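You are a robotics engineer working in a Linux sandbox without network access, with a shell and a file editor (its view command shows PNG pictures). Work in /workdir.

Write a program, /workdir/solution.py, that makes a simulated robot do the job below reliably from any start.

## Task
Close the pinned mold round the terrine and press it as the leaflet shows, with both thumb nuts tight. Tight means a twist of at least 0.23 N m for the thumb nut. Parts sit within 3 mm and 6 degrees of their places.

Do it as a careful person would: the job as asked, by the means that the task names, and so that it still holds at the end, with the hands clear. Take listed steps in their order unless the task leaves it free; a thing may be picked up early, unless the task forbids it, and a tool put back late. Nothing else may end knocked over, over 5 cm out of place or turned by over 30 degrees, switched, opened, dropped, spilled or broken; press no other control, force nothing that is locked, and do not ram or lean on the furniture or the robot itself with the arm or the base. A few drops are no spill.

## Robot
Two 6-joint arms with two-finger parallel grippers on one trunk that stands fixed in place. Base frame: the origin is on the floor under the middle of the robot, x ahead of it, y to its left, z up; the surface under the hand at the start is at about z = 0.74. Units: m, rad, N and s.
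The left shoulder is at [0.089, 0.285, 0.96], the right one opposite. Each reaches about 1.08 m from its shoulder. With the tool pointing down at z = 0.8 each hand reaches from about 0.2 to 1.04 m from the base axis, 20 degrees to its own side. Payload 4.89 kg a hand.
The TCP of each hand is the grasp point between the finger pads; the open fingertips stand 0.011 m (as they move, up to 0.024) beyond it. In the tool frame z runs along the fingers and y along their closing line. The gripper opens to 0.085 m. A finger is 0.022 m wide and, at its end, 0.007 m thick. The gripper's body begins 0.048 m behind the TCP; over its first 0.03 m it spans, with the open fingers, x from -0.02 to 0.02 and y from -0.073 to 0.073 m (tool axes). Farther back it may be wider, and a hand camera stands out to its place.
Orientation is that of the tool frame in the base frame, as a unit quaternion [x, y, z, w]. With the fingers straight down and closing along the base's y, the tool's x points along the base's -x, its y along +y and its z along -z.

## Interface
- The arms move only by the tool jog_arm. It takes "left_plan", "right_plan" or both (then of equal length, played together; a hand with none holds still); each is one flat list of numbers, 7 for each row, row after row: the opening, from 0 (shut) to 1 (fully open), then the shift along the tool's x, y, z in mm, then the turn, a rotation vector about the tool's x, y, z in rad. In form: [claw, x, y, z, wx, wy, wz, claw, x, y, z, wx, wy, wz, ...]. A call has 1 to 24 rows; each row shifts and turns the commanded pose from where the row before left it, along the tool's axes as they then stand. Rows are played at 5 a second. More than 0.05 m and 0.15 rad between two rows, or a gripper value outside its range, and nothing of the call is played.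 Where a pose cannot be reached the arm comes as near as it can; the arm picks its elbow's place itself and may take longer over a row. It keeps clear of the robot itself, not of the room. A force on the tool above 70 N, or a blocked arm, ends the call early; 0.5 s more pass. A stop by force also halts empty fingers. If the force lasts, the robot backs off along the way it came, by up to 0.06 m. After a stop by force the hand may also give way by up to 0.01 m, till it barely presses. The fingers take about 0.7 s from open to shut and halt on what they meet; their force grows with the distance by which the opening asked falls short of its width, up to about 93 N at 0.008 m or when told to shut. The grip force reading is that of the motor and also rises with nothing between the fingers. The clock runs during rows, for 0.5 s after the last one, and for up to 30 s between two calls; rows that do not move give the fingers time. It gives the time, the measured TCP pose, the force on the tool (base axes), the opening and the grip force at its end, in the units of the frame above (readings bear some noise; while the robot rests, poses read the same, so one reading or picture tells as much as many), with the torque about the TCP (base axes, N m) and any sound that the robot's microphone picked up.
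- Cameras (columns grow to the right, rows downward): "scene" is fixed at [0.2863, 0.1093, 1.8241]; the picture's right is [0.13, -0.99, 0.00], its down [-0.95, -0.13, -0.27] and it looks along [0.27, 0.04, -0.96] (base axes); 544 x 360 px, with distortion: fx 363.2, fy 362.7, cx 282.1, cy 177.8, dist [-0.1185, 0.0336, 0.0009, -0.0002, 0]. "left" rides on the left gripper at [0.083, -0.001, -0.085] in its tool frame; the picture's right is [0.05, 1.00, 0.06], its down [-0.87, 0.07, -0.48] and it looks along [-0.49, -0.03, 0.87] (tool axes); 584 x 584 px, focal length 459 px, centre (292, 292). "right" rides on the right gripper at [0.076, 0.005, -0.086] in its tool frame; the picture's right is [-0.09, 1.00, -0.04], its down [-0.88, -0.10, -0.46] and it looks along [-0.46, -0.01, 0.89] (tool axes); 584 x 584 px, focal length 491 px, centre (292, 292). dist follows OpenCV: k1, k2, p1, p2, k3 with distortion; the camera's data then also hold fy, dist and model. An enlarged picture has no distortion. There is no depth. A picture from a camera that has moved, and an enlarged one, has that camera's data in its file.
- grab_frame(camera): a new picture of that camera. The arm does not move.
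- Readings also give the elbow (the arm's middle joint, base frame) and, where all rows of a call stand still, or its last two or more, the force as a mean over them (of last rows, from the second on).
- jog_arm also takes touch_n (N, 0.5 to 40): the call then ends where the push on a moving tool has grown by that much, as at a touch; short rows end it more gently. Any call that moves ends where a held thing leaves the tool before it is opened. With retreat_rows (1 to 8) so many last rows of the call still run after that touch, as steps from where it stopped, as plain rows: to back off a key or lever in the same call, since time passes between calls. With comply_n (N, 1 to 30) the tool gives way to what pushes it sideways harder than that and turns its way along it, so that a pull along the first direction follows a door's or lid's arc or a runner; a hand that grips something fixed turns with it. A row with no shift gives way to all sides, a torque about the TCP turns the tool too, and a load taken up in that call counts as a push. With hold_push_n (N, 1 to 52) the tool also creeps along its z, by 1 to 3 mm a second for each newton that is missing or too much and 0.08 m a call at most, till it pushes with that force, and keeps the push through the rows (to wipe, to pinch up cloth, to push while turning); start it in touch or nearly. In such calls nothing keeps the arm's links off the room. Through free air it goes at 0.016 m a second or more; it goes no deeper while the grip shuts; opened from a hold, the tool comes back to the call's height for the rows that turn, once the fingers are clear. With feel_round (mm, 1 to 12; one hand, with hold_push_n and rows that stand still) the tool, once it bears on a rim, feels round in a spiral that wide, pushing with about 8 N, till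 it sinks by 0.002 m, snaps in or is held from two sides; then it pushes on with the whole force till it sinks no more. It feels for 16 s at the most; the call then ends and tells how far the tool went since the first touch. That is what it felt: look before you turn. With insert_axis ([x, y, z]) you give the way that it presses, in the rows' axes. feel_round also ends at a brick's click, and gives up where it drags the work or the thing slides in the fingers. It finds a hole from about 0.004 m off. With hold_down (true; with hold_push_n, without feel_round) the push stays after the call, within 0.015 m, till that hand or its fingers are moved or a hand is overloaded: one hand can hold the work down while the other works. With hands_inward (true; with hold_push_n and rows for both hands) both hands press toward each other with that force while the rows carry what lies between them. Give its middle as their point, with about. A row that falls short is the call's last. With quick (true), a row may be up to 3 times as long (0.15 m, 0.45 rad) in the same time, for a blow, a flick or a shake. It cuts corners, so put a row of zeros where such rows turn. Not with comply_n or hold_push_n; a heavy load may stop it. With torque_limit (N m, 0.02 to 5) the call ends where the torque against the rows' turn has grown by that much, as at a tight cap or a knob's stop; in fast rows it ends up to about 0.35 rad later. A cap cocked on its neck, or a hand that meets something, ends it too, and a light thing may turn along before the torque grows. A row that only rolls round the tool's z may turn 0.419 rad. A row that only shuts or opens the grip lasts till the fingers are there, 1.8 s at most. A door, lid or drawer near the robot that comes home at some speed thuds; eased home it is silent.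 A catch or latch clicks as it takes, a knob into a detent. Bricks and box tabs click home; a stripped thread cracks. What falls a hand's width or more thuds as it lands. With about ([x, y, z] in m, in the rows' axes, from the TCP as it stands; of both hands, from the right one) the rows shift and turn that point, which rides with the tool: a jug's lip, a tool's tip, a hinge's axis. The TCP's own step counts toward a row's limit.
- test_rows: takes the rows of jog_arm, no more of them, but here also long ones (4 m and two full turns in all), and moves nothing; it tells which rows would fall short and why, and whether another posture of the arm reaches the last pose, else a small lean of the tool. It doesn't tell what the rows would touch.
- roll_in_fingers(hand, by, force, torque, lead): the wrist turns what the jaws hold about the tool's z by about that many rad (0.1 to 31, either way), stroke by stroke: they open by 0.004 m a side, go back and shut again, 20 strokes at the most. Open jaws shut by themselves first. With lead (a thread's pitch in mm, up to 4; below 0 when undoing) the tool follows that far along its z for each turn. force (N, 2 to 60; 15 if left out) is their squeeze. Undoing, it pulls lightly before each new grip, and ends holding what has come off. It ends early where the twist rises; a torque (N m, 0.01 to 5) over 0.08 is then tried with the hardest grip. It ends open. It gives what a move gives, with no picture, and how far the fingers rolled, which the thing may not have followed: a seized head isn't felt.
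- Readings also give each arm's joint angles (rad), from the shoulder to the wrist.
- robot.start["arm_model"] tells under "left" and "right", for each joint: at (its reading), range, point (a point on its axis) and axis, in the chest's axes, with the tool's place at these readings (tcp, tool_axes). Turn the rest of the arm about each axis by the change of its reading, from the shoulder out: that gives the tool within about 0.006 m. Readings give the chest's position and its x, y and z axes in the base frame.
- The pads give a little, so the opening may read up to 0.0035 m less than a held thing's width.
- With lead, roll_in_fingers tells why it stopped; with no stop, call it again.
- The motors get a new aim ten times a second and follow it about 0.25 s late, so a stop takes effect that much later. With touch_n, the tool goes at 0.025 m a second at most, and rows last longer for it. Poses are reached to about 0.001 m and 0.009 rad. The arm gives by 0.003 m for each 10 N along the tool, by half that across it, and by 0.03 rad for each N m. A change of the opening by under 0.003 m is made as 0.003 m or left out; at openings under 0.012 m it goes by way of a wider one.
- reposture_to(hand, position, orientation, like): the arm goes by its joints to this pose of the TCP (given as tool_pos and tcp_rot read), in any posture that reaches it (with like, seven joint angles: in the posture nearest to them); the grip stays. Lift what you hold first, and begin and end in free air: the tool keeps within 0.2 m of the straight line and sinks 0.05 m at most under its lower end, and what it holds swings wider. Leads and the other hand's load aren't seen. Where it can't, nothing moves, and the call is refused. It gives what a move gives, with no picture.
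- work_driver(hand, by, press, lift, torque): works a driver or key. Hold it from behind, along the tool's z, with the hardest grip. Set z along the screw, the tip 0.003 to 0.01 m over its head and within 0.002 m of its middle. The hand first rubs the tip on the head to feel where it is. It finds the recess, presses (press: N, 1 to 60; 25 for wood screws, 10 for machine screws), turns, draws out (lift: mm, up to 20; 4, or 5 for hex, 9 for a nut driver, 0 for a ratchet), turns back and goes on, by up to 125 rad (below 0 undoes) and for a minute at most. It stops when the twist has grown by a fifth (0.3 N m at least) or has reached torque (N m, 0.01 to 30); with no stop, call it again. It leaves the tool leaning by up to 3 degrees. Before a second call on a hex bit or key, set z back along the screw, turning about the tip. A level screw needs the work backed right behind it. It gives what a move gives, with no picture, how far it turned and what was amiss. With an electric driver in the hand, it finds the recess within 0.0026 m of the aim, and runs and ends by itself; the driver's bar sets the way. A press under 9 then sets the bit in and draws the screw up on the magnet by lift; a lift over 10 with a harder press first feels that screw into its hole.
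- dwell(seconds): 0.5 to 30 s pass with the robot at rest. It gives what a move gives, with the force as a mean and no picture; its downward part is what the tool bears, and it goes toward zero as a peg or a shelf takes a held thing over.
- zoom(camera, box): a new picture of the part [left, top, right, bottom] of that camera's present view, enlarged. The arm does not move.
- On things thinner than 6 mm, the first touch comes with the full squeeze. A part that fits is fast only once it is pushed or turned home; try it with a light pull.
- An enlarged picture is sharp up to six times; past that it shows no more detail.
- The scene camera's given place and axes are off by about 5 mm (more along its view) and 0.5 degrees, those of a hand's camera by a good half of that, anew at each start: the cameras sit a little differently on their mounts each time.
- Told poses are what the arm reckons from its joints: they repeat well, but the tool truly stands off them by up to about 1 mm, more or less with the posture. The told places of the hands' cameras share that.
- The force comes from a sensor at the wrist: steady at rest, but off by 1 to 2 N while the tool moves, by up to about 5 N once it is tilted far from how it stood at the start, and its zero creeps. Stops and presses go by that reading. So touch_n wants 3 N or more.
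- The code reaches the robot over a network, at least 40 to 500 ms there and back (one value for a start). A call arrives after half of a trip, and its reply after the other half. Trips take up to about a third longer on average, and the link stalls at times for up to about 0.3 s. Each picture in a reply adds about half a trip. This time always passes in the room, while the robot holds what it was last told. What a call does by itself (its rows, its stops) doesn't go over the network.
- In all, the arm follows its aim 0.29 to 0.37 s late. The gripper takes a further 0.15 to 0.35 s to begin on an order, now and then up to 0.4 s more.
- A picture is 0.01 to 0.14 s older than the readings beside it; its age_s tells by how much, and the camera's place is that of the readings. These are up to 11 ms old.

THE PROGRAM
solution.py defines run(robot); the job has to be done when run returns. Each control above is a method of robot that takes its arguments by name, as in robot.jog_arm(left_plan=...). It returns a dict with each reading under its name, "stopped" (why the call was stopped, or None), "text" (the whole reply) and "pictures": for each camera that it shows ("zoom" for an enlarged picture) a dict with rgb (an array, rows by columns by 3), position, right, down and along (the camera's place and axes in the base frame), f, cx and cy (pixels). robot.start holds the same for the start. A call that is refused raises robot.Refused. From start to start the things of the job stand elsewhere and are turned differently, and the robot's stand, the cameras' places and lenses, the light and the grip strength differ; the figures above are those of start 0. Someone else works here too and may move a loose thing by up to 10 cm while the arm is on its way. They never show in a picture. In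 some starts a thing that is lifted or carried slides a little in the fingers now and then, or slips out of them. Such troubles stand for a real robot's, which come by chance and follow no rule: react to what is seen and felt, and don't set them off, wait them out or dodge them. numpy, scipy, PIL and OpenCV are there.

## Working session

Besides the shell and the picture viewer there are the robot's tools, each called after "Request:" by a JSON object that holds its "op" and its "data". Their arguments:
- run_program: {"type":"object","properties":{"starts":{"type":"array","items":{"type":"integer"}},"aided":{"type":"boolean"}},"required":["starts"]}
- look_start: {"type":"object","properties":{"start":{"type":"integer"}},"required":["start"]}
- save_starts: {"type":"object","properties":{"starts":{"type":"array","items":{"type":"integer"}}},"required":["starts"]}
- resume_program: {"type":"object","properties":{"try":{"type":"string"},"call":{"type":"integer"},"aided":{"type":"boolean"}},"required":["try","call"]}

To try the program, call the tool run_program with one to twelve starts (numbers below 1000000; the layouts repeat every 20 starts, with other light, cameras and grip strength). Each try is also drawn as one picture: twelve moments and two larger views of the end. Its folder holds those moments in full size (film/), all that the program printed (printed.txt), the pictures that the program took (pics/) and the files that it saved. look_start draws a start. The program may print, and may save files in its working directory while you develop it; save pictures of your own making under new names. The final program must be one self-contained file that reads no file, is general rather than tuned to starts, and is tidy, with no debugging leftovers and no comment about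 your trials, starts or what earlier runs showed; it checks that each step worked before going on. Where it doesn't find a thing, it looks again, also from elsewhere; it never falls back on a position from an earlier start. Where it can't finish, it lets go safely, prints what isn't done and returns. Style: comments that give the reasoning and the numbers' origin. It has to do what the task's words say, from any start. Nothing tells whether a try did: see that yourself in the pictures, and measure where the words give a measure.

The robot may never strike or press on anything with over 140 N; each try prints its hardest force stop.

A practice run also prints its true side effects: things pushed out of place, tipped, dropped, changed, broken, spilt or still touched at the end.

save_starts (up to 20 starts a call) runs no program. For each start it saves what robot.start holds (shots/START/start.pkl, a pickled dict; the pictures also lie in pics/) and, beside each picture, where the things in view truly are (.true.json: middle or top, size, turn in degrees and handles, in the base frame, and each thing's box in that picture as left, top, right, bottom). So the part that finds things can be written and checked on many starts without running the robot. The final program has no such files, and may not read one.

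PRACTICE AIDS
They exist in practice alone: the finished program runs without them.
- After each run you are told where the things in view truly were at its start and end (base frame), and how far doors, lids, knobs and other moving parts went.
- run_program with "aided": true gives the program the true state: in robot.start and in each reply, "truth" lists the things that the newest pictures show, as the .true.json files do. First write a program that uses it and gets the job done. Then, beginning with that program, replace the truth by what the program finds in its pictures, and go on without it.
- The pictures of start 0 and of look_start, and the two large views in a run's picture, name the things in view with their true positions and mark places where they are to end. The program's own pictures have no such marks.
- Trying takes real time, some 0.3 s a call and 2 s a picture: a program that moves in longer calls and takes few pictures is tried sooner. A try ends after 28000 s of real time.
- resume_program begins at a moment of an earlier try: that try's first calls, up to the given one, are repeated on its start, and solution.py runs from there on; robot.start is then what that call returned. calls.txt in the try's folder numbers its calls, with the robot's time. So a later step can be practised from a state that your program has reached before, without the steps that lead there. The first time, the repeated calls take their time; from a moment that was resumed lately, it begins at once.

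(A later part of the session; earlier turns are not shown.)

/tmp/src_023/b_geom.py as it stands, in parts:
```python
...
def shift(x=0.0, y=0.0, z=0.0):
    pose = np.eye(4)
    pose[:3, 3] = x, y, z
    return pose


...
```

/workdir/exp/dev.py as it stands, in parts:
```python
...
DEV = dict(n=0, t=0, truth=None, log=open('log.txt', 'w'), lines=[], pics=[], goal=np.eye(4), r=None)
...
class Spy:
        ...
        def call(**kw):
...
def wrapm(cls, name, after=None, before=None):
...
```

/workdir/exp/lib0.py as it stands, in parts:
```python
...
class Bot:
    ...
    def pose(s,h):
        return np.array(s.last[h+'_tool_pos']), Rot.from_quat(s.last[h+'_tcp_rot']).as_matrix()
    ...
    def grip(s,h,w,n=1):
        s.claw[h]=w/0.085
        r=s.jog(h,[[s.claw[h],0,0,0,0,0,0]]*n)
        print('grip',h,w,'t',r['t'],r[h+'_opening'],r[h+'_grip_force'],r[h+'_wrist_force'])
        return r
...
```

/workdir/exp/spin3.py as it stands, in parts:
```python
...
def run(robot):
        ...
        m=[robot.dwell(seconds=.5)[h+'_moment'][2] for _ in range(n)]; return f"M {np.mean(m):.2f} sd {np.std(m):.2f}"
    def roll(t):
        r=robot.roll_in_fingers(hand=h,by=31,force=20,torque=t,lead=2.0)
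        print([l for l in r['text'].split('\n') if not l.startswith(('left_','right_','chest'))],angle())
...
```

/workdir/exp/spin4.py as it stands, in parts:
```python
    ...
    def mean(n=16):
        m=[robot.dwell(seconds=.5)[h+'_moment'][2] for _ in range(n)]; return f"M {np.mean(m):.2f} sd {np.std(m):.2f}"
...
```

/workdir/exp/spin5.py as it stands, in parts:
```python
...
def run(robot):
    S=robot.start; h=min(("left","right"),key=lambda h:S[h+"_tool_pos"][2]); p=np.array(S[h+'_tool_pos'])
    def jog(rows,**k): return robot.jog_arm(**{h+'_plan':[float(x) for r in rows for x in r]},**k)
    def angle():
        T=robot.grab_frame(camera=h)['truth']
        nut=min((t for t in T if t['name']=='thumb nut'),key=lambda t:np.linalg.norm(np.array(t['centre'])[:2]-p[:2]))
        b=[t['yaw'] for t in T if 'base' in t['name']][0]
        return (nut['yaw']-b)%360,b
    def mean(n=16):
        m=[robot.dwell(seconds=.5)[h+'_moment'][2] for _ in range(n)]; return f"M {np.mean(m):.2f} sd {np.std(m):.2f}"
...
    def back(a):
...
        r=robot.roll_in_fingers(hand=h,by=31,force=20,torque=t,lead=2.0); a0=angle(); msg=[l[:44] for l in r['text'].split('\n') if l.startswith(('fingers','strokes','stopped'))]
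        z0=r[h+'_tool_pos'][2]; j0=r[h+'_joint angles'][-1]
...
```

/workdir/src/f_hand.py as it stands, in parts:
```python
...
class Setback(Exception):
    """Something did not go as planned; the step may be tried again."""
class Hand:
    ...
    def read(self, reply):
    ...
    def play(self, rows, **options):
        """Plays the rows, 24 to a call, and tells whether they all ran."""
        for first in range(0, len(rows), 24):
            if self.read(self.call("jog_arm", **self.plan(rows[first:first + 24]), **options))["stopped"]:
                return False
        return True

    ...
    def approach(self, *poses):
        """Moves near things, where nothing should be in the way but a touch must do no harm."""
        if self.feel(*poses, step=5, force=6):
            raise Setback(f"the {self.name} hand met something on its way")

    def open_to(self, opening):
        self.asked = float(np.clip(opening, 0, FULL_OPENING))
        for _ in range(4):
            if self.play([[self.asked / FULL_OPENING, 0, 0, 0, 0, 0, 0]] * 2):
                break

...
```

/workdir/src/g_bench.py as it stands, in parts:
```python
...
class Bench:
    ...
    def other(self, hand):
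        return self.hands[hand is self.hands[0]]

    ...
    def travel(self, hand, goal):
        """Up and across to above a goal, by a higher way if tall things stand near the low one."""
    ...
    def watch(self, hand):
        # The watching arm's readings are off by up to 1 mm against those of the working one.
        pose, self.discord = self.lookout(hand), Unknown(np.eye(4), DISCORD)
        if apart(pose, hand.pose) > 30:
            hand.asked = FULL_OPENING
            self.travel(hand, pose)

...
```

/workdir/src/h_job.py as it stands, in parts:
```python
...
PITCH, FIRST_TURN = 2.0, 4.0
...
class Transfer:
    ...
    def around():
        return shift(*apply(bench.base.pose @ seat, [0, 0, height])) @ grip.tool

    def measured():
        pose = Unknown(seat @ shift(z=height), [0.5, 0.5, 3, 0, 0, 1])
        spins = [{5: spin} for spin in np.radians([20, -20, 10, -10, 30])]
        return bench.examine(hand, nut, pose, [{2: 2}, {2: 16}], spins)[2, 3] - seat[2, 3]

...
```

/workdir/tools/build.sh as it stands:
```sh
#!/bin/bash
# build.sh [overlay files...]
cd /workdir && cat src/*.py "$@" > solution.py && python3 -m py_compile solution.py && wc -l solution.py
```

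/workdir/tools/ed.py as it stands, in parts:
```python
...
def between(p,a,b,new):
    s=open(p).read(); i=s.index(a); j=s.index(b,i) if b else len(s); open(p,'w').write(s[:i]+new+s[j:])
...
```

Request:
{"op": "resume_program", "data": {"try": "025_start71", "call": 565, "aided": true}}

```text
start 71: the program ran to its end; ended at 1798 s after 106 calls; force stops 0; side effects: the hand isn't clear of press nut1; press nut1 was turned back after it was tightened; picture: runs/032_start71/film.png
truly, at the start (base frame, m): terrine press base middle [0.571, 0.022, 0.806], turned -99.0 degrees; pork terrine middle [0.435, -0.086, 0.762], turned -79.0 degrees; long mold wall middle [0.537, 0.271, 0.769], turned -74.0 degrees; long mold wall middle [0.619, 0.283, 0.769], turned -95.0 degrees; short mold wall middle [0.663, 0.335, 0.769], turned 0.0 degrees; short mold wall middle [0.678, 0.219, 0.769], turned -113.0 degrees; mold pin middle [0.758, 0.082, 0.786], turned -106.0 degrees; mold pin middle [0.748, 0.045, 0.786], turned -106.0 degrees; mold pin middle [0.738, 0.009, 0.786], turned -106.0 degrees; mold pin middle [0.727, -0.027, 0.786], turned -106.0 degrees; pressing plate middle [0.642, -0.389, 0.757], turned -97.0 degrees; press bar middle [0.669, 0.026, 0.745], turned -91.0 degrees; press spacer middle [0.83, -0.295, 0.745], turned 128.0 degrees; press spacer middle [0.78, -0.194, 0.745], turned -105.0 degrees; thumb nut middle [0.77, 0.187, 0.747], turned -85.0 degrees; thumb nut middle [0.811, 0.254, 0.747], turned -124.0 degrees
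truly, at the end (base frame, m): terrine press base middle [0.573, 0.03, 0.806], turned -99.0 degrees; long mold wall middle [0.541, 0.034, 0.778], turned -99.0 degrees; long mold wall middle [0.604, 0.025, 0.778], turned -99.0 degrees; short mold wall middle [0.559, -0.059, 0.778], turned -99.0 degrees; short mold wall middle [0.587, 0.118, 0.778], turned 81.0 degrees; mold pin middle [0.619, 0.115, 0.784], turned -68.0 degrees; mold pin middle [0.527, -0.056, 0.784], turned -99.0 degrees; mold pin middle [0.556, 0.125, 0.784], turned -159.0 degrees; mold pin middle [0.59, -0.065, 0.784], turned -159.0 degrees; pressing plate middle [0.573, 0.029, 0.818], turned -99.0 degrees; press bar middle [0.573, 0.03, 0.841], turned -99.0 degrees; press spacer middle [0.554, -0.088, 0.853], turned 180.0 degrees; press spacer middle [0.591, 0.148, 0.853], turned -84.0 degrees; thumb nut middle [0.554, -0.089, 0.872], turned 6.0 degrees; thumb nut middle [0.591, 0.148, 0.867], turned -98.0 degrees; pin holder middle [0.742, 0.028, 0.755], turned -106.0 degrees
okes: 6', 'stopped: the twist at the wrist rose to the torque asked for'] (291.0, -99.0)
['t: 1396.9', 'fingers rolled: 1.065', 'strokes: 3', 'stopped: the twist at the wrist rose to the torque asked for'] (284.0, -98.0)
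['t: 1424.2', 'fingers rolled: 1.117', 'strokes: 3', 'stopped: the twist at the wrist rose to the torque asked for'] (270.0, -99.0)
['t: 1459.8', 'fingers rolled: 0.663', 'strokes: 2', 'stopped: the twist at the wrist rose to the torque asked for'] (285.0, -98.0)
['t: 1487.2', 'fingers rolled: 1.065', 'strokes: 3', 'stopped: the twist at the wrist rose to the torque asked for'] (280.0, -98.0)
['t: 1513.4', 'fingers rolled: 0.663', 'strokes: 2', 'stopped: the twist at the wrist rose to the torque asked for'] (297.0, -98.0)
['t: 1540.3', 'fingers rolled: 1.361', 'strokes: 3', 'stopped: the twist at the wrist rose to the torque asked for'] (285.0, -98.0)
  OWN 0.1 0.35 0 0.08 [-0.7, 0.6, 1.1] stopped in row 8 (left hand): the torque grew by the amount asked; the commanded pose is n [-0.1, -0.1] (281.0, -98.0)
['t: 1588.4', 'fingers rolled: 1.222', 'strokes: 3', 'stopped: the twist at the wrist rose to the torque asked for'] (290.0, -98.0)
  OWN 0.05 0.35 0 0.23 [-4.3, -0.2, 6.2] stopped in row 11 (left hand): the torque grew by the amount asked; the commanded pose is  [-0.5, -0.5] (278.0, -99.0)
['t: 1629.4', 'fingers rolled: 1.065', 'strokes: 3', 'stopped: the twist at the wrist rose to the torque asked for'] (282.0, -98.0)
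  OWN 0.1 0.35 0.6 -0.04 [-2.6, 0.8, 5.7] stopped in row 12 (left hand): the torque grew by the amount asked; the commanded pose is  [0.0, 0.0] (285.0, -98.0)
['t: 1673.0', 'fingers rolled: 1.134', 'strokes: 3', 'stopped: the twist at the wrist rose to the torque asked for'] (282.0, -98.0)
  OWN 0.05 0.35 0.6 -0.04 [-2.7, 4.0, 2.9] stopped in row 17 (left hand): the torque grew by the amount asked; the commanded pose is  [-0.3, -0.3] (286.0, -99.0)
['t: 1727.1', 'fingers rolled: 1.065', 'strokes: 3', 'stopped: the twist at the wrist rose to the torque asked for'] (286.0, -99.0)
  OWN 0.14 0.35 0.6 0.01 [-3.5, -0.5, 1.1] stopped in row 11 (left hand): the torque grew by the amount asked; the commanded pose is  [-0.1, -0.1] (286.0, -99.0)
['t: 1769.8', 'fingers rolled: 1.065', 'strokes: 3', 'stopped: the twist at the wrist rose to the torque asked for'] (286.0, -99.0)
  OWN 0.1 0.45 0.6 0.10 [-1.2, 1.9, 2.0] stopped in row 13 (left hand): the torque grew by the amount asked; the commanded pose is  [0.0, 0.0] (280.0, -99.0)
```

```bash
cd /workdir
python3 - <<'E'
s=open('/workdir/exp/spin3.py').read()
s=s[:s.index("    def roll(t)")]+'''    f=open('log.txt','w'); O=42/85
    def back(a):
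        jog([[0]*7]*2); jog([[0,0,0,0,0,0,-a/10]]*10); jog([[O,0,0,0,0,0,0]]*2); jog([[O,0,0,0,0,0,a/10]]*10)
    for t,rate,lim,push in ((.08,.06,.55,30),(.08,.06,.55,30),(.1,.06,.55,30),(.1,.06,.55,30),(.06,.1,.55,30),(.08,.1,.55,30),(.08,.03,.55,30),(.08,.06,.8,30),(.08,.06,.55,0),(.08,.06,.55,0),(.08,.06,.7,0)):
        r=robot.roll_in_fingers(hand=h,by=31,force=20,torque=t,lead=2.0); a0=angle(); msg=[l[:44] for l in r['text'].split('\\n') if l.startswith(('fingers','strokes','stopped'))]
        z0=r[h+'_tool_pos'][2]; j0=r[h+'_joint angles'][-1]
        r=jog([[0]*7]*6+[[0,0,0,0,0,0,rate]]*min(18,round(1/rate)),torque_limit=lim,**(dict(hold_push_n=push,hold_down=True) if push else {})); a=j0-r[h+'_joint angles'][-1]
        q=jog([[O,0,0,0,0,0,0]]*2)
        print(t,*msg,f'j{j0}',a0,'| OWN',rate,lim,push,f'{a:.2f}',r[h+'_wrist_force'][2],(r['stopped'] or '')[11:46],[round(1000*(x[h+'_tool_pos'][2]-z0),1) for x in (r,q)],angle(),file=f,flush=True)
        jog([[O,0,0,1000*(q[h+'_tool_pos'][2]-z0)-4,0,0,0]]+[[O,0,0,0,0,0,-a/10]]*10+[[O,0,0,4,0,0,0]]); back(1.4)
'''
open('/workdir/solution.py','w').write(s); open('/workdir/exp/spin5.py','w').write(s)
E
python3 -m py_compile solution.py
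```

```text
(no output)
```

Request:
{"op": "resume_program", "data": {"try": "025_start71", "call": 565, "aided": true}}

```text
start 71: the program ran to its end; ended at 1793 s after 110 calls; force stops 0; side effects: the hand isn't clear of press bar; press nut1 was turned back after it was tightened; picture: runs/033_start71/film.png
truly, at the start (base frame, m): terrine press base middle [0.571, 0.022, 0.806], turned -99.0 degrees; pork terrine middle [0.435, -0.086, 0.762], turned -79.0 degrees; long mold wall middle [0.537, 0.271, 0.769], turned -74.0 degrees; long mold wall middle [0.619, 0.283, 0.769], turned -95.0 degrees; short mold wall middle [0.663, 0.335, 0.769], turned 0.0 degrees; short mold wall middle [0.678, 0.219, 0.769], turned -113.0 degrees; mold pin middle [0.758, 0.082, 0.786], turned -106.0 degrees; mold pin middle [0.748, 0.045, 0.786], turned -106.0 degrees; mold pin middle [0.738, 0.009, 0.786], turned -106.0 degrees; mold pin middle [0.727, -0.027, 0.786], turned -106.0 degrees; pressing plate middle [0.642, -0.389, 0.757], turned -97.0 degrees; press bar middle [0.669, 0.026, 0.745], turned -91.0 degrees; press spacer middle [0.83, -0.295, 0.745], turned 128.0 degrees; press spacer middle [0.78, -0.194, 0.745], turned -105.0 degrees; thumb nut middle [0.77, 0.187, 0.747], turned -85.0 degrees; thumb nut middle [0.811, 0.254, 0.747], turned -124.0 degrees
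truly, at the end (base frame, m): terrine press base middle [0.577, 0.029, 0.806], turned -100.0 degrees; pork terrine middle [0.579, 0.03, 0.777], turned -100.0 degrees; long mold wall middle [0.546, 0.035, 0.778], turned -100.0 degrees; long mold wall middle [0.609, 0.024, 0.778], turned -100.0 degrees; short mold wall middle [0.562, -0.059, 0.778], turned -100.0 degrees; short mold wall middle [0.593, 0.117, 0.778], turned 80.0 degrees; mold pin middle [0.625, 0.114, 0.784], turned -69.0 degrees; mold pin middle [0.53, -0.055, 0.784], turned -102.0 degrees; mold pin middle [0.562, 0.125, 0.784], turned -159.0 degrees; mold pin middle [0.593, -0.066, 0.784], turned -160.0 degrees; pressing plate middle [0.578, 0.029, 0.818], turned -100.0 degrees; press bar middle [0.577, 0.03, 0.841], turned -100.0 degrees; press spacer middle [0.557, -0.088, 0.853], turned 178.0 degrees; press spacer middle [0.597, 0.147, 0.853], turned -85.0 degrees; thumb nut middle [0.557, -0.089, 0.872], turned 5.0 degrees; thumb nut middle [0.598, 0.147, 0.867], turned -114.0 degrees
```

```bash
cd /workdir && tools/build.sh && cat runs/033_start71/log.txt
```

```text
1706 solution.py
0.08 fingers rolled: 9.25 strokes: 5 stopped: the twist at the wrist rose to the  j-1.705 (303.0, -98.0) | OWN 0.06 0.55 30 0.51 3.2 row 16 (left hand): the torque grew [-0.1, -0.1] (275.0, -99.0)
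0.08 fingers rolled: 0.489 strokes: 2 stopped: the twist at the wrist rose to the  j-1.538 (304.0, -99.0) | OWN 0.06 0.55 30 0.51 1.6 row 16 (left hand): the torque grew [0.0, 0.0] (276.0, -99.0)
0.1 fingers rolled: 0.663 strokes: 2 stopped: the twist at the wrist rose to the  j-1.443 (301.0, -99.0) | OWN 0.06 0.55 30 0.42 2.2 row 14 (left hand): the torque grew [0.0, -0.1] (277.0, -99.0)
0.1 fingers rolled: 0.75 strokes: 2 stopped: the twist at the wrist rose to the  j-1.503 (293.0, -99.0) | OWN 0.06 0.55 30 0.30 3.8 row 12 (left hand): the torque grew [0.1, 0.3] (276.0, -99.0)
0.06 fingers rolled: 0.716 strokes: 2 stopped: the twist at the wrist rose to the  j-1.299 (315.0, -99.0) | OWN 0.1 0.55 30 0.68 2.8 row 14 (left hand): the torque grew [-0.2, -0.2] (277.0, -99.0)
0.08 fingers rolled: 0.89 strokes: 2 stopped: the twist at the wrist rose to the  j-1.196 (302.0, -100.0) | OWN 0.1 0.55 30 0.47 1.9 row 12 (left hand): the torque grew [-0.1, -0.1] (277.0, -101.0)
0.08 fingers rolled: 0.628 strokes: 2 stopped: the twist at the wrist rose to the  j-0.997 (306.0, -100.0) | OWN 0.03 0.55 30 0.52 28.3  [0.0, -13.3] (277.0, -101.0)
0.08 fingers rolled: 0.716 strokes: 2 stopped: the twist at the wrist rose to the  j-0.888 (304.0, -100.0) | OWN 0.06 0.8 30 0.72 2.2 row 19 (left hand): the torque grew [0.0, 0.0] (264.0, -101.0)
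0.08 fingers rolled: 0.454 strokes: 2 stopped: the twist at the wrist rose to the  j-0.539 (303.0, -101.0) | OWN 0.06 0.55 0 0.52 1.0 row 16 (left hand): the torque grew [0.1, 0.2] (274.0, -101.0)
0.08 fingers rolled: 0.785 strokes: 2 stopped: the twist at the wrist rose to the  j-0.419 (300.0, -100.0) | OWN 0.06 0.55 0 0.46 0.8 row 15 (left hand): the torque grew [0.1, 0.1] (274.0, -100.0)
0.08 fingers rolled: 0.663 strokes: 2 stopped: the twist at the wrist rose to the  j-0.257 (302.0, -100.0) | OWN 0.06 0.7 0 0.64 1.0 row 18 (left hand): the torque grew [-0.2, -0.2] (266.0, -100.0)
```

```bash
cd /workdir
python3 - <<'E'
exec(open('tools/ed.py').read())
between(J,'# Half as much again as the 0.23','''

class Grip''','''# The press is so light that a twist of about 0.35 N m can turn it on the table. So rolling only seats a nut,
# and for the last turn the hand pushes the press down with 30 N, about twice its weight.
SEATING_TWIST, PUSH = 0.15, 30
# A seated nut judders, and the stop goes by the peaks, which are up to twice the steady twist.
# This peak leaves some 0.4 N m, where 0.23 N m count as tight.
PEAK_TWIST = 0.8
''')
between(J,'''    bench.watch(bench.other(hand))
    hand.asked = grip.opening
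    bench.travel(hand, shift(z=50) @ around())''','''        raise Setback("a thumb nut does not come tight")''','''    def roll():
        hand.read(hand.call("roll_in_fingers", hand=hand.name, by=31, force=20, torque=SEATING_TWIST, lead=PITCH))
        return "rose to the torque" in hand.stopped

    def last_turn():
        """The fingers shut within the call, so that the twist is counted from a quiet reading; a second builds up the push."""
        hand.play([[0] * 7] * 6 + [[0] * 6 + [0.07]] * 18, hold_push_n=PUSH, torque_limit=PEAK_TWIST)
        return "torque grew" in hand.stopped

    def ends_on_seat(turning):
        nonlocal height
        hand.approach(around())
        before = hand.pose[2, 3]
        resisted = turning()
        height -= before - hand.pose[2, 3]
        hand.open_to(grip.opening)
        height = measured()
        return resisted and height < 2.5

    bench.watch(bench.other(hand))
    hand.asked = grip.opening
    bench.travel(hand, shift(z=50) @ around())
    height = measured()
    try:
        # The stud has about 50 rad of thread, and a call rolls about 16.
        for _ in range(7):
            if ends_on_seat(roll) and ends_on_seat(last_turn):
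                bench.tight_nuts += 1
                return
''')
E
cat > exp/twist.py <<'E'

# ---- after the last turn: small nudges, to read the twist that the nut bears
def _tw(s, r, b, rows, **k):
    if 'torque_limit' not in k: return
    j = lambda: DEV['r'][s.name + '_joint angles'][-1]
    stopped, turned, j0, m = s.stopped, b - j(), j(), []
    for i in range(6):
        s.play([[0, 0, 0, 0, 0, 0, 0.025]]); m.append(DEV['r'][s.name + '_moment'][2])
    print(f'turned {turned:.2f} nudged {j0 - j():.2f} twist {np.mean(m):.2f}', m, stopped[:18]); s.stopped = stopped
wrapm(Hand, 'play', _tw, lambda s, *a, **k: DEV['r'] and DEV['r'][s.name + '_joint angles'][-1])
E
tools/build.sh exp/dev.py exp/twist.py; sed -n '/^def tighten/,/^def remaining/p' src/h_job.py | tail -18
```

```text
1848 solution.py
        return resisted and height < 2.5

    bench.watch(bench.other(hand))
    hand.asked = grip.opening
    bench.travel(hand, shift(z=50) @ around())
    height = measured()
    try:
        # The stud has about 50 rad of thread, and a call rolls about 16.
        for _ in range(7):
            if ends_on_seat(roll) and ends_on_seat(last_turn):
                bench.tight_nuts += 1
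                return
        raise Setback("a thumb nut does not come tight")
    finally:
        hand.go(shift(z=60) @ hand.pose, step=20)


def remaining(bench):
```

Request:
{"op": "run_program", "data": {"starts": [67,77,78,79,82,83,91,112]}}

```text
start 67: the program ran to its end; ended at 1288 s after 532 calls; force stops 0; side effects: none; picture: runs/034_start67/film.png
truly, at the start (base frame, m): terrine press base middle [0.478, 0.06, 0.807], turned 169.0 degrees; pork terrine middle [0.574, -0.195, 0.765], turned -139.0 degrees; long mold wall middle [0.577, 0.282, 0.765], turned -97.0 degrees; long mold wall middle [0.629, 0.35, 0.765], turned -76.0 degrees; short mold wall middle [0.401, 0.244, 0.765], turned -7.0 degrees; short mold wall middle [0.755, 0.29, 0.765], turned -53.0 degrees; mold pin middle [0.793, 0.088, 0.784], turned -91.0 degrees; mold pin middle [0.791, 0.045, 0.784], turned -91.0 degrees; mold pin middle [0.79, 0.003, 0.784], turned -91.0 degrees; mold pin middle [0.789, -0.039, 0.784], turned -91.0 degrees; pressing plate middle [0.757, -0.281, 0.752], turned -97.0 degrees; press bar middle [0.696, -0.004, 0.739], turned -74.0 degrees; press spacer middle [0.702, 0.234, 0.739], turned 15.0 degrees; press spacer middle [0.796, -0.166, 0.739], turned 175.0 degrees; thumb nut middle [0.826, 0.344, 0.741], turned -143.0 degrees; thumb nut middle [0.904, -0.32, 0.741], turned -118.0 degrees
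truly, at the end (base frame, m): terrine press base middle [0.477, 0.061, 0.807], turned 169.0 degrees; long mold wall middle [0.47, 0.026, 0.776], turned 169.0 degrees; long mold wall middle [0.485, 0.096, 0.776], turned 169.0 degrees; short mold wall middle [0.575, 0.042, 0.776], turned -11.0 degrees; short mold wall middle [0.38, 0.081, 0.776], turned 169.0 degrees; mold pin middle [0.37, 0.046, 0.782], turned -101.0 degrees; mold pin middle [0.384, 0.116, 0.782], turned -162.0 degrees; mold pin middle [0.584, 0.076, 0.782], turned -41.0 degrees; mold pin middle [0.57, 0.006, 0.782], turned -101.0 degrees; pressing plate middle [0.478, 0.061, 0.82], turned -11.0 degrees; press bar middle [0.478, 0.06, 0.847], turned 169.0 degrees; press spacer middle [0.346, 0.087, 0.859], turned -26.0 degrees; press spacer middle [0.609, 0.034, 0.859], turned -166.0 degrees; thumb nut middle [0.346, 0.087, 0.874], turned 50.0 degrees; thumb nut middle [0.609, 0.034, 0.874], turned 155.0 degrees; small yellow board middle [0.59, -0.244, 0.736], turned -77.0 degrees
Setback: the long wall slipped out of the fingers
turned 0.73 nudged 0.12 twist 0.25 [0.18, 0.42, 0.29, 0.2, 0.25, 0.15] stopped in row 18 
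turned 0.83 nudged 0.12 twist 0.42 [0.37, 0.5, 0.55, 0.31, 0.33, 0.49] stopped in row 19 
The mold is closed and pressed, and both thumb nuts are tight.
time 1287.4 calls 532

start 77: the program ran to its end; ended at 1098 s after 454 calls; force stops 0; side effects: none; picture: runs/034_start77/film.png
truly, at the start (base frame, m): terrine press base middle [0.585, -0.082, 0.807], turned 142.0 degrees; pork terrine middle [0.807, -0.406, 0.76], turned -117.0 degrees; long mold wall middle [0.655, 0.213, 0.767], turned -105.0 degrees; long mold wall middle [0.735, 0.188, 0.767], turned -74.0 degrees; short mold wall middle [0.571, 0.25, 0.767], turned -162.0 degrees; short mold wall middle [0.862, 0.162, 0.767], turned -2.0 degrees; mold pin middle [0.872, -0.072, 0.785], turned -104.0 degrees; mold pin middle [0.864, -0.111, 0.785], turned -104.0 degrees; mold pin middle [0.855, -0.15, 0.785], turned -104.0 degrees; mold pin middle [0.845, -0.188, 0.785], turned -104.0 degrees; pressing plate middle [0.563, -0.394, 0.761], turned 2.0 degrees; press bar middle [0.795, -0.098, 0.742], turned -100.0 degrees; press spacer middle [0.776, 0.228, 0.742], turned -177.0 degrees; press spacer middle [0.973, -0.423, 0.742], turned 79.0 degrees; thumb nut middle [0.923, 0.168, 0.745], turned -28.0 degrees; thumb nut middle [0.867, -0.246, 0.745], turned 39.0 degrees
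truly, at the end (base frame, m): terrine press base middle [0.585, -0.082, 0.807], turned 142.0 degrees; long mold wall middle [0.605, -0.056, 0.777], turned 142.0 degrees; long mold wall middle [0.564, -0.109, 0.777], turned -38.0 degrees; short mold wall middle [0.511, -0.024, 0.777], turned 142.0 degrees; short mold wall middle [0.659, -0.14, 0.777], turned -38.0 degrees; mold pin middle [0.64, -0.168, 0.783], turned -127.0 degrees; mold pin middle [0.681, -0.115, 0.783], turned -97.0 degrees; mold pin middle [0.489, -0.049, 0.783], turned -97.0 degrees; mold pin middle [0.53, 0.004, 0.783], turned -70.0 degrees; pressing plate middle [0.585, -0.082, 0.819], turned 142.0 degrees; press bar middle [0.585, -0.082, 0.844], turned -38.0 degrees; press spacer middle [0.486, -0.004, 0.856], turned 151.0 degrees; press spacer middle [0.685, -0.16, 0.856], turned 105.0 degrees; thumb nut middle [0.684, -0.161, 0.871], turned 25.0 degrees; thumb nut middle [0.486, -0.004, 0.871], turned 160.0 degrees; small yellow board middle [0.63, -0.428, 0.741], turned 73.0 degrees
turned -0.55 nudged -0.11 twist 0.69 [0.42, 0.65, 0.7, 0.82, 0.76, 0.8] stopped in row 15 
turned -0.81 nudged -0.11 twist 0.67 [0.32, 0.61, 0.8, 0.74, 0.85, 0.73] stopped in row 19 
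The mold is closed and pressed, and both thumb nuts are tight.
time 1098.1 calls 454

start 78: the program ran to its end; ended at 1353 s after 617 calls; force stops 0; side effects: none; picture: runs/034_start78/film.png
truly, at the start (base frame, m): terrine press base middle [0.57, -0.124, 0.821], turned 74.0 degrees; pork terrine middle [0.573, -0.443, 0.779], turned 40.0 degrees; long mold wall middle [0.644, 0.238, 0.778], turned -84.0 degrees; long mold wall middle [0.683, 0.221, 0.778], turned -87.0 degrees; short mold wall middle [0.562, 0.124, 0.778], turned -1.0 degrees; short mold wall middle [0.814, 0.276, 0.778], turned -108.0 degrees; mold pin middle [0.829, 0.068, 0.797], turned -95.0 degrees; mold pin middle [0.824, 0.024, 0.797], turned -95.0 degrees; mold pin middle [0.82, -0.019, 0.797], turned -95.0 degrees; mold pin middle [0.816, -0.062, 0.797], turned -95.0 degrees; pressing plate middle [0.81, -0.446, 0.765], turned 106.0 degrees; press bar middle [0.752, -0.09, 0.751], turned -69.0 degrees; press spacer middle [0.882, -0.313, 0.751], turned 75.0 degrees; press spacer middle [0.743, 0.134, 0.751], turned 138.0 degrees; thumb nut middle [0.867, -0.107, 0.754], turned -103.0 degrees; thumb nut middle [0.738, 0.314, 0.754], turned 66.0 degrees
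truly, at the end (base frame, m): terrine press base middle [0.569, -0.123, 0.821], turned 74.0 degrees; long mold wall middle [0.534, -0.112, 0.789], turned -107.0 degrees; long mold wall middle [0.605, -0.133, 0.789], turned 74.0 degrees; short mold wall middle [0.541, -0.221, 0.789], turned -107.0 degrees; short mold wall middle [0.598, -0.025, 0.789], turned 74.0 degrees; mold pin middle [0.504, -0.213, 0.795], turned -167.0 degrees; mold pin middle [0.635, -0.033, 0.795], turned -107.0 degrees; mold pin middle [0.564, -0.012, 0.795], turned -106.0 degrees; mold pin middle [0.575, -0.233, 0.795], turned -97.0 degrees; pressing plate middle [0.569, -0.123, 0.834], turned 74.0 degrees; press bar middle [0.569, -0.123, 0.861], turned 74.0 degrees; press spacer middle [0.531, -0.254, 0.874], turned 66.0 degrees; press spacer middle [0.608, 0.009, 0.874], turned 128.0 degrees; thumb nut middle [0.608, 0.008, 0.89], turned 138.0 degrees; thumb nut middle [0.531, -0.255, 0.89], turned -101.0 degrees; small yellow board middle [0.603, -0.464, 0.749], turned -154.0 degrees
Setback: the long wall slipped out of the fingers
Setback: the bar slipped out of the fingers
turned 0.48 nudged 0.12 twist 0.61 [0.41, 0.81, 0.55, 0.58, 0.67, 0.63] stopped in row 14 
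turned -0.59 nudged -0.12 twist 0.49 [0.49, 0.55, 0.55, 0.4, 0.49, 0.45] stopped in row 16 
The mold is closed and pressed, and both thumb nuts are tight.
time 1353.2 calls 617

start 79: the program ran to its end; ended at 1471 s after 662 calls; force stops 0; side effects: none; picture: runs/034_start79/film.png
truly, at the start (base frame, m): terrine press base middle [0.505, -0.066, 0.813], turned 67.0 degrees; pork terrine middle [0.583, -0.501, 0.771], turned -83.0 degrees; long mold wall middle [0.601, 0.235, 0.77], turned -76.0 degrees; long mold wall middle [0.652, 0.195, 0.77], turned -75.0 degrees; short mold wall middle [0.65, 0.024, 0.77], turned 5.0 degrees; short mold wall middle [0.827, 0.155, 0.77], turned -46.0 degrees; mold pin middle [0.788, -0.126, 0.789], turned -82.0 degrees; mold pin middle [0.795, -0.168, 0.789], turned -82.0 degrees; mold pin middle [0.799, -0.211, 0.789], turned -82.0 degrees; mold pin middle [0.807, -0.253, 0.789], turned -82.0 degrees; pressing plate middle [0.757, -0.445, 0.757], turned 106.0 degrees; press bar middle [0.712, -0.133, 0.743], turned -96.0 degrees; press spacer middle [0.8, 0.303, 0.743], turned -106.0 degrees; press spacer middle [0.653, -0.094, 0.743], turned 167.0 degrees; thumb nut middle [0.815, 0.243, 0.746], turned 138.0 degrees; thumb nut middle [0.941, -0.276, 0.746], turned -145.0 degrees
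truly, at the end (base frame, m): terrine press base middle [0.504, -0.066, 0.813], turned 67.0 degrees; long mold wall middle [0.471, -0.052, 0.781], turned -113.0 degrees; long mold wall middle [0.538, -0.08, 0.781], turned -113.0 degrees; short mold wall middle [0.544, 0.027, 0.781], turned 67.0 degrees; short mold wall middle [0.465, -0.159, 0.781], turned -113.0 degrees; mold pin middle [0.497, -0.176, 0.787], turned -116.0 degrees; mold pin middle [0.579, 0.015, 0.787], turned -53.0 degrees; mold pin middle [0.431, -0.147, 0.787], turned -18.0 degrees; mold pin middle [0.512, 0.043, 0.787], turned 164.0 degrees; pressing plate middle [0.504, -0.067, 0.826], turned 67.0 degrees; press bar middle [0.505, -0.066, 0.853], turned 67.0 degrees; press spacer middle [0.558, 0.059, 0.865], turned -136.0 degrees; press spacer middle [0.451, -0.191, 0.865], turned 173.0 degrees; thumb nut middle [0.558, 0.059, 0.881], turned -171.0 degrees; thumb nut middle [0.451, -0.191, 0.881], turned 17.0 degrees; small yellow board middle [0.574, -0.42, 0.741], turned -74.0 degrees
Setback: the pin slipped out of the fingers
Setback: the right hand met something on its way
turned 1.13 nudged 0.11 twist 0.71 [0.31, 0.73, 0.82, 0.81, 0.65, 0.95] stopped in row 24 
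turned -1.00 nudged -0.11 twist 0.70 [0.46, 0.66, 0.72, 0.67, 0.84, 0.84] stopped in row 22 
The mold is closed and pressed, and both thumb nuts are tight.
time 1470.7 calls 662

start 82: the program ran to its end; ended at 1578 s after 749 calls; force stops 0; side effects: none; picture: runs/034_start82/film.png
truly, at the start (base frame, m): terrine press base middle [0.493, -0.095, 0.815], turned -104.0 degrees; pork terrine middle [0.554, -0.38, 0.77], turned -68.0 degrees; long mold wall middle [0.563, 0.183, 0.776], turned -73.0 degrees; long mold wall middle [0.712, 0.174, 0.776], turned -106.0 degrees; short mold wall middle [0.993, 0.098, 0.776], turned -170.0 degrees; short mold wall middle [0.732, -0.009, 0.776], turned 60.0 degrees; mold pin middle [0.901, -0.091, 0.794], turned -121.0 degrees; mold pin middle [0.881, -0.123, 0.794], turned -121.0 degrees; mold pin middle [0.861, -0.156, 0.794], turned -121.0 degrees; mold pin middle [0.842, -0.189, 0.794], turned -121.0 degrees; pressing plate middle [0.823, -0.517, 0.765], turned 109.0 degrees; press bar middle [0.788, -0.138, 0.752], turned -106.0 degrees; press spacer middle [0.708, -0.139, 0.752], turned -31.0 degrees; press spacer middle [0.746, 0.1, 0.752], turned 19.0 degrees; thumb nut middle [0.651, -0.175, 0.755], turned -137.0 degrees; thumb nut middle [0.746, 0.146, 0.755], turned 6.0 degrees
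truly, at the end (base frame, m): terrine press base middle [0.493, -0.095, 0.815], turned -104.0 degrees; long mold wall middle [0.462, -0.086, 0.786], turned -104.0 degrees; long mold wall middle [0.525, -0.103, 0.786], turned -104.0 degrees; short mold wall middle [0.471, -0.182, 0.786], turned -104.0 degrees; short mold wall middle [0.516, -0.007, 0.786], turned 76.0 degrees; mold pin middle [0.439, -0.176, 0.792], turned -134.0 degrees; mold pin middle [0.548, -0.013, 0.792], turned -75.0 degrees; mold pin middle [0.485, 0.003, 0.792], turned -104.0 degrees; mold pin middle [0.502, -0.192, 0.792], turned -105.0 degrees; pressing plate middle [0.492, -0.095, 0.826], turned 75.0 degrees; press bar middle [0.493, -0.095, 0.85], turned -104.0 degrees; press spacer middle [0.462, -0.212, 0.862], turned -15.0 degrees; press spacer middle [0.524, 0.023, 0.862], turned -26.0 degrees; thumb nut middle [0.524, 0.023, 0.876], turned -76.0 degrees; thumb nut middle [0.463, -0.213, 0.876], turned 50.0 degrees; small yellow board middle [0.658, -0.425, 0.751], turned -92.0 degrees
Setback: the bar is not where it was
turned 1.24 nudged 0.16 twist 0.39 [0.29, 0.5, 0.49, 0.45, 0.32, 0.31] 
Setback: the left hand met something on its way
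turned 1.06 nudged 0.11 twist 0.72 [0.42, 0.62, 0.77, 0.87, 0.92, 0.72] stopped in row 23 
turned -1.26 nudged -0.12 twist 0.42 [0.01, 0.1, 0.28, 0.58, 0.71, 0.84] 
Setback: the right hand met something on its way
turned -0.46 nudged -0.11 twist 0.64 [0.58, 0.47, 0.6, 0.7, 0.76, 0.71] stopped in row 14 
The mold is closed and pressed, and both thumb nuts are tight.
time 1578.0 calls 749

start 83: the program ran to its end; ended at 1462 s after 574 calls; force stops 0; side effects: none; picture: runs/034_start83/film.png
truly, at the start (base frame, m): terrine press base middle [0.509, -0.118, 0.819], turned 177.0 degrees; pork terrine middle [0.466, -0.328, 0.781], turned -29.0 degrees; long mold wall middle [0.571, 0.292, 0.779], turned -83.0 degrees; long mold wall middle [0.664, 0.305, 0.779], turned -70.0 degrees; short mold wall middle [0.496, 0.257, 0.779], turned -104.0 degrees; short mold wall middle [0.591, 0.063, 0.779], turned 104.0 degrees; mold pin middle [0.766, 0.161, 0.797], turned -70.0 degrees; mold pin middle [0.781, 0.124, 0.797], turned -70.0 degrees; mold pin middle [0.795, 0.087, 0.797], turned -70.0 degrees; mold pin middle [0.808, 0.049, 0.797], turned -70.0 degrees; pressing plate middle [0.785, -0.306, 0.767], turned -162.0 degrees; press bar middle [0.706, -0.067, 0.754], turned -98.0 degrees; press spacer middle [0.668, 0.039, 0.754], turned 54.0 degrees; press spacer middle [0.899, -0.278, 0.754], turned -108.0 degrees; thumb nut middle [0.813, -0.18, 0.757], turned -160.0 degrees; thumb nut middle [0.746, 0.287, 0.757], turned 113.0 degrees
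truly, at the end (base frame, m): terrine press base middle [0.509, -0.118, 0.819], turned 177.0 degrees; long mold wall middle [0.511, -0.084, 0.789], turned 177.0 degrees; long mold wall middle [0.506, -0.152, 0.789], turned 177.0 degrees; short mold wall middle [0.415, -0.113, 0.789], turned 177.0 degrees; short mold wall middle [0.603, -0.124, 0.789], turned -4.0 degrees; mold pin middle [0.602, -0.158, 0.795], turned -92.0 degrees; mold pin middle [0.41, -0.147, 0.795], turned -64.0 degrees; mold pin middle [0.608, -0.09, 0.795], turned -64.0 degrees; mold pin middle [0.415, -0.079, 0.795], turned -92.0 degrees; pressing plate middle [0.509, -0.118, 0.831], turned 177.0 degrees; press bar middle [0.509, -0.118, 0.856], turned -3.0 degrees; press spacer middle [0.636, -0.126, 0.868], turned 51.0 degrees; press spacer middle [0.383, -0.111, 0.868], turned -82.0 degrees; thumb nut middle [0.382, -0.111, 0.883], turned 51.0 degrees; thumb nut middle [0.635, -0.125, 0.883], turned -33.0 degrees; small yellow board middle [0.554, -0.38, 0.753], turned -53.0 degrees
Setback: the long wall slipped out of the fingers
turned -0.39 nudged -0.11 twist 0.64 [0.21, 0.65, 0.84, 0.68, 0.65, 0.79] stopped in row 13 
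turned -0.80 nudged -0.10 twist 0.62 [0.31, 0.7, 0.7, 0.64, 0.66, 0.71] stopped in row 19 
The mold is closed and pressed, and both thumb nuts are tight.
time 1461.6 calls 574

start 91: the program ran to its end; ended at 1016 s after 452 calls; force stops 0; side effects: none; picture: runs/034_start91/film.png
truly, at the start (base frame, m): terrine press base middle [0.571, 0.022, 0.806], turned -99.0 degrees; pork terrine middle [0.435, -0.086, 0.762], turned -79.0 degrees; long mold wall middle [0.537, 0.271, 0.769], turned -74.0 degrees; long mold wall middle [0.619, 0.283, 0.769], turned -95.0 degrees; short mold wall middle [0.663, 0.335, 0.769], turned 0.0 degrees; short mold wall middle [0.678, 0.219, 0.769], turned -113.0 degrees; mold pin middle [0.758, 0.082, 0.786], turned -106.0 degrees; mold pin middle [0.748, 0.045, 0.786], turned -106.0 degrees; mold pin middle [0.738, 0.009, 0.786], turned -106.0 degrees; mold pin middle [0.727, -0.027, 0.786], turned -106.0 degrees; pressing plate middle [0.642, -0.389, 0.757], turned -97.0 degrees; press bar middle [0.669, 0.026, 0.745], turned -91.0 degrees; press spacer middle [0.83, -0.295, 0.745], turned 128.0 degrees; press spacer middle [0.78, -0.194, 0.745], turned -105.0 degrees; thumb nut middle [0.77, 0.187, 0.747], turned -85.0 degrees; thumb nut middle [0.811, 0.254, 0.747], turned -124.0 degrees
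truly, at the end (base frame, m): terrine press base middle [0.57, 0.022, 0.806], turned -99.0 degrees; long mold wall middle [0.539, 0.027, 0.778], turned -99.0 degrees; long mold wall middle [0.602, 0.018, 0.778], turned -99.0 degrees; short mold wall middle [0.557, -0.066, 0.778], turned -99.0 degrees; short mold wall middle [0.584, 0.11, 0.778], turned 82.0 degrees; mold pin middle [0.553, 0.117, 0.784], turned -130.0 degrees; mold pin middle [0.524, -0.063, 0.784], turned -158.0 degrees; mold pin middle [0.588, -0.073, 0.784], turned -102.0 degrees; pressing plate middle [0.57, 0.022, 0.818], turned -98.0 degrees; press bar middle [0.57, 0.022, 0.841], turned -99.0 degrees; press spacer middle [0.552, -0.097, 0.853], turned 150.0 degrees; press spacer middle [0.588, 0.14, 0.853], turned -83.0 degrees; thumb nut middle [0.552, -0.096, 0.866], turned -173.0 degrees; thumb nut middle [0.588, 0.14, 0.866], turned 178.0 degrees; small yellow board middle [0.543, -0.292, 0.743], turned -100.0 degrees
turned 0.85 nudged 0.12 twist 0.42 [0.32, 0.41, 0.38, 0.5, 0.52, 0.39] stopped in row 19 
turned -1.03 nudged -0.13 twist 0.30 [0.3, 0.3, 0.22, 0.3, 0.34, 0.34] stopped in row 23 
The mold is closed and pressed, and both thumb nuts are tight.
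time 1016.2 calls 452

start 112: the program ran to its end; ended at 1525 s after 622 calls; force stops 0; side effects: none; picture: runs/034_start112/film.png
truly, at the start (base frame, m): terrine press base middle [0.704, -0.034, 0.821], turned -95.0 degrees; pork terrine middle [0.504, -0.335, 0.78], turned 129.0 degrees; long mold wall middle [0.683, 0.25, 0.779], turned -105.0 degrees; long mold wall middle [0.814, 0.277, 0.779], turned -73.0 degrees; short mold wall middle [0.52, 0.155, 0.779], turned -45.0 degrees; short mold wall middle [0.927, 0.334, 0.779], turned -163.0 degrees; mold pin middle [0.885, 0.06, 0.798], turned -106.0 degrees; mold pin middle [0.871, 0.019, 0.798], turned -119.0 degrees; mold pin middle [0.862, -0.022, 0.798], turned -106.0 degrees; mold pin middle [0.849, -0.062, 0.798], turned -101.0 degrees; pressing plate middle [0.732, -0.313, 0.766], turned -104.0 degrees; press bar middle [0.796, 0.002, 0.753], turned 86.0 degrees; press spacer middle [0.57, -0.017, 0.753], turned 128.0 degrees; press spacer middle [0.59, -0.1, 0.753], turned 173.0 degrees; thumb nut middle [0.733, 0.181, 0.755], turned 152.0 degrees; thumb nut middle [0.842, -0.259, 0.755], turned -82.0 degrees
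truly, at the end (base frame, m): terrine press base middle [0.704, -0.034, 0.821], turned -95.0 degrees; long mold wall middle [0.74, -0.037, 0.79], turned -95.0 degrees; long mold wall middle [0.668, -0.031, 0.79], turned -95.0 degrees; short mold wall middle [0.712, 0.065, 0.79], turned 85.0 degrees; short mold wall middle [0.696, -0.133, 0.79], turned -95.0 degrees; mold pin middle [0.66, -0.132, 0.796], turned -123.0 degrees; mold pin middle [0.748, 0.064, 0.796], turned -108.0 degrees; mold pin middle [0.731, -0.139, 0.796], turned -126.0 degrees; mold pin middle [0.677, 0.07, 0.796], turned -59.0 degrees; pressing plate middle [0.703, -0.034, 0.834], turned -95.0 degrees; press bar middle [0.704, -0.034, 0.86], turned 85.0 degrees; press spacer middle [0.714, 0.099, 0.873], turned 152.0 degrees; press spacer middle [0.693, -0.167, 0.873], turned 138.0 degrees; thumb nut middle [0.715, 0.099, 0.888], turned -90.0 degrees; thumb nut middle [0.693, -0.168, 0.888], turned -34.0 degrees; small yellow board middle [0.555, -0.322, 0.751], turned -143.0 degrees
Setback: the nut is not where it was
turned 0.22 nudged 0.11 twist 0.69 [0.5, 0.71, 0.71, 0.58, 0.89, 0.72] stopped in row 10 
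turned -0.28 nudged -0.12 twist 0.72 [0.63, 0.7, 0.78, 0.82, 0.61, 0.78] stopped in row 11 
The mold is closed and pressed, and both thumb nuts are tight.
time 1524.5 calls 622
```

```bash
cd /workdir; cat tools/lg.sh; wc -l src/*.py; ls; ls tries 2>/dev/null | tail -12
```

```text
#!/bin/bash
# lg.sh run from to [grep-v pattern]
awk -v a=$2 -v b=$3 '{n=$0; sub(/^[^#]*#/,"",n); sub(/\].*/,"",n); if (n+0>=a && n+0<=b) print}' /workdir/runs/$1/log.txt | sed -e 's/; the commanded pose.*//' -e 's/stopped in //' -e 's/the force on the tool changed by as much as was asked/touch/' -e 's/  */ /g' -e 's/\[ /[/g' -e 's/\. / /g' -e 's/\.\]/]/g' -e 's/^\[[0-9.]* /[/' | grep -Ev "${4:-XXXX}"
   12 src/a_head.py
  149 src/b_geom.py
  191 src/c_parts.py
  263 src/d_vision.py
   85 src/e_chart.py
  172 src/f_hand.py
  359 src/g_bench.py
  491 src/h_job.py
 1722 total
__pycache__
data
exp
log.txt
pics
runs
shots
solution.py
src
start0
tools
v
```

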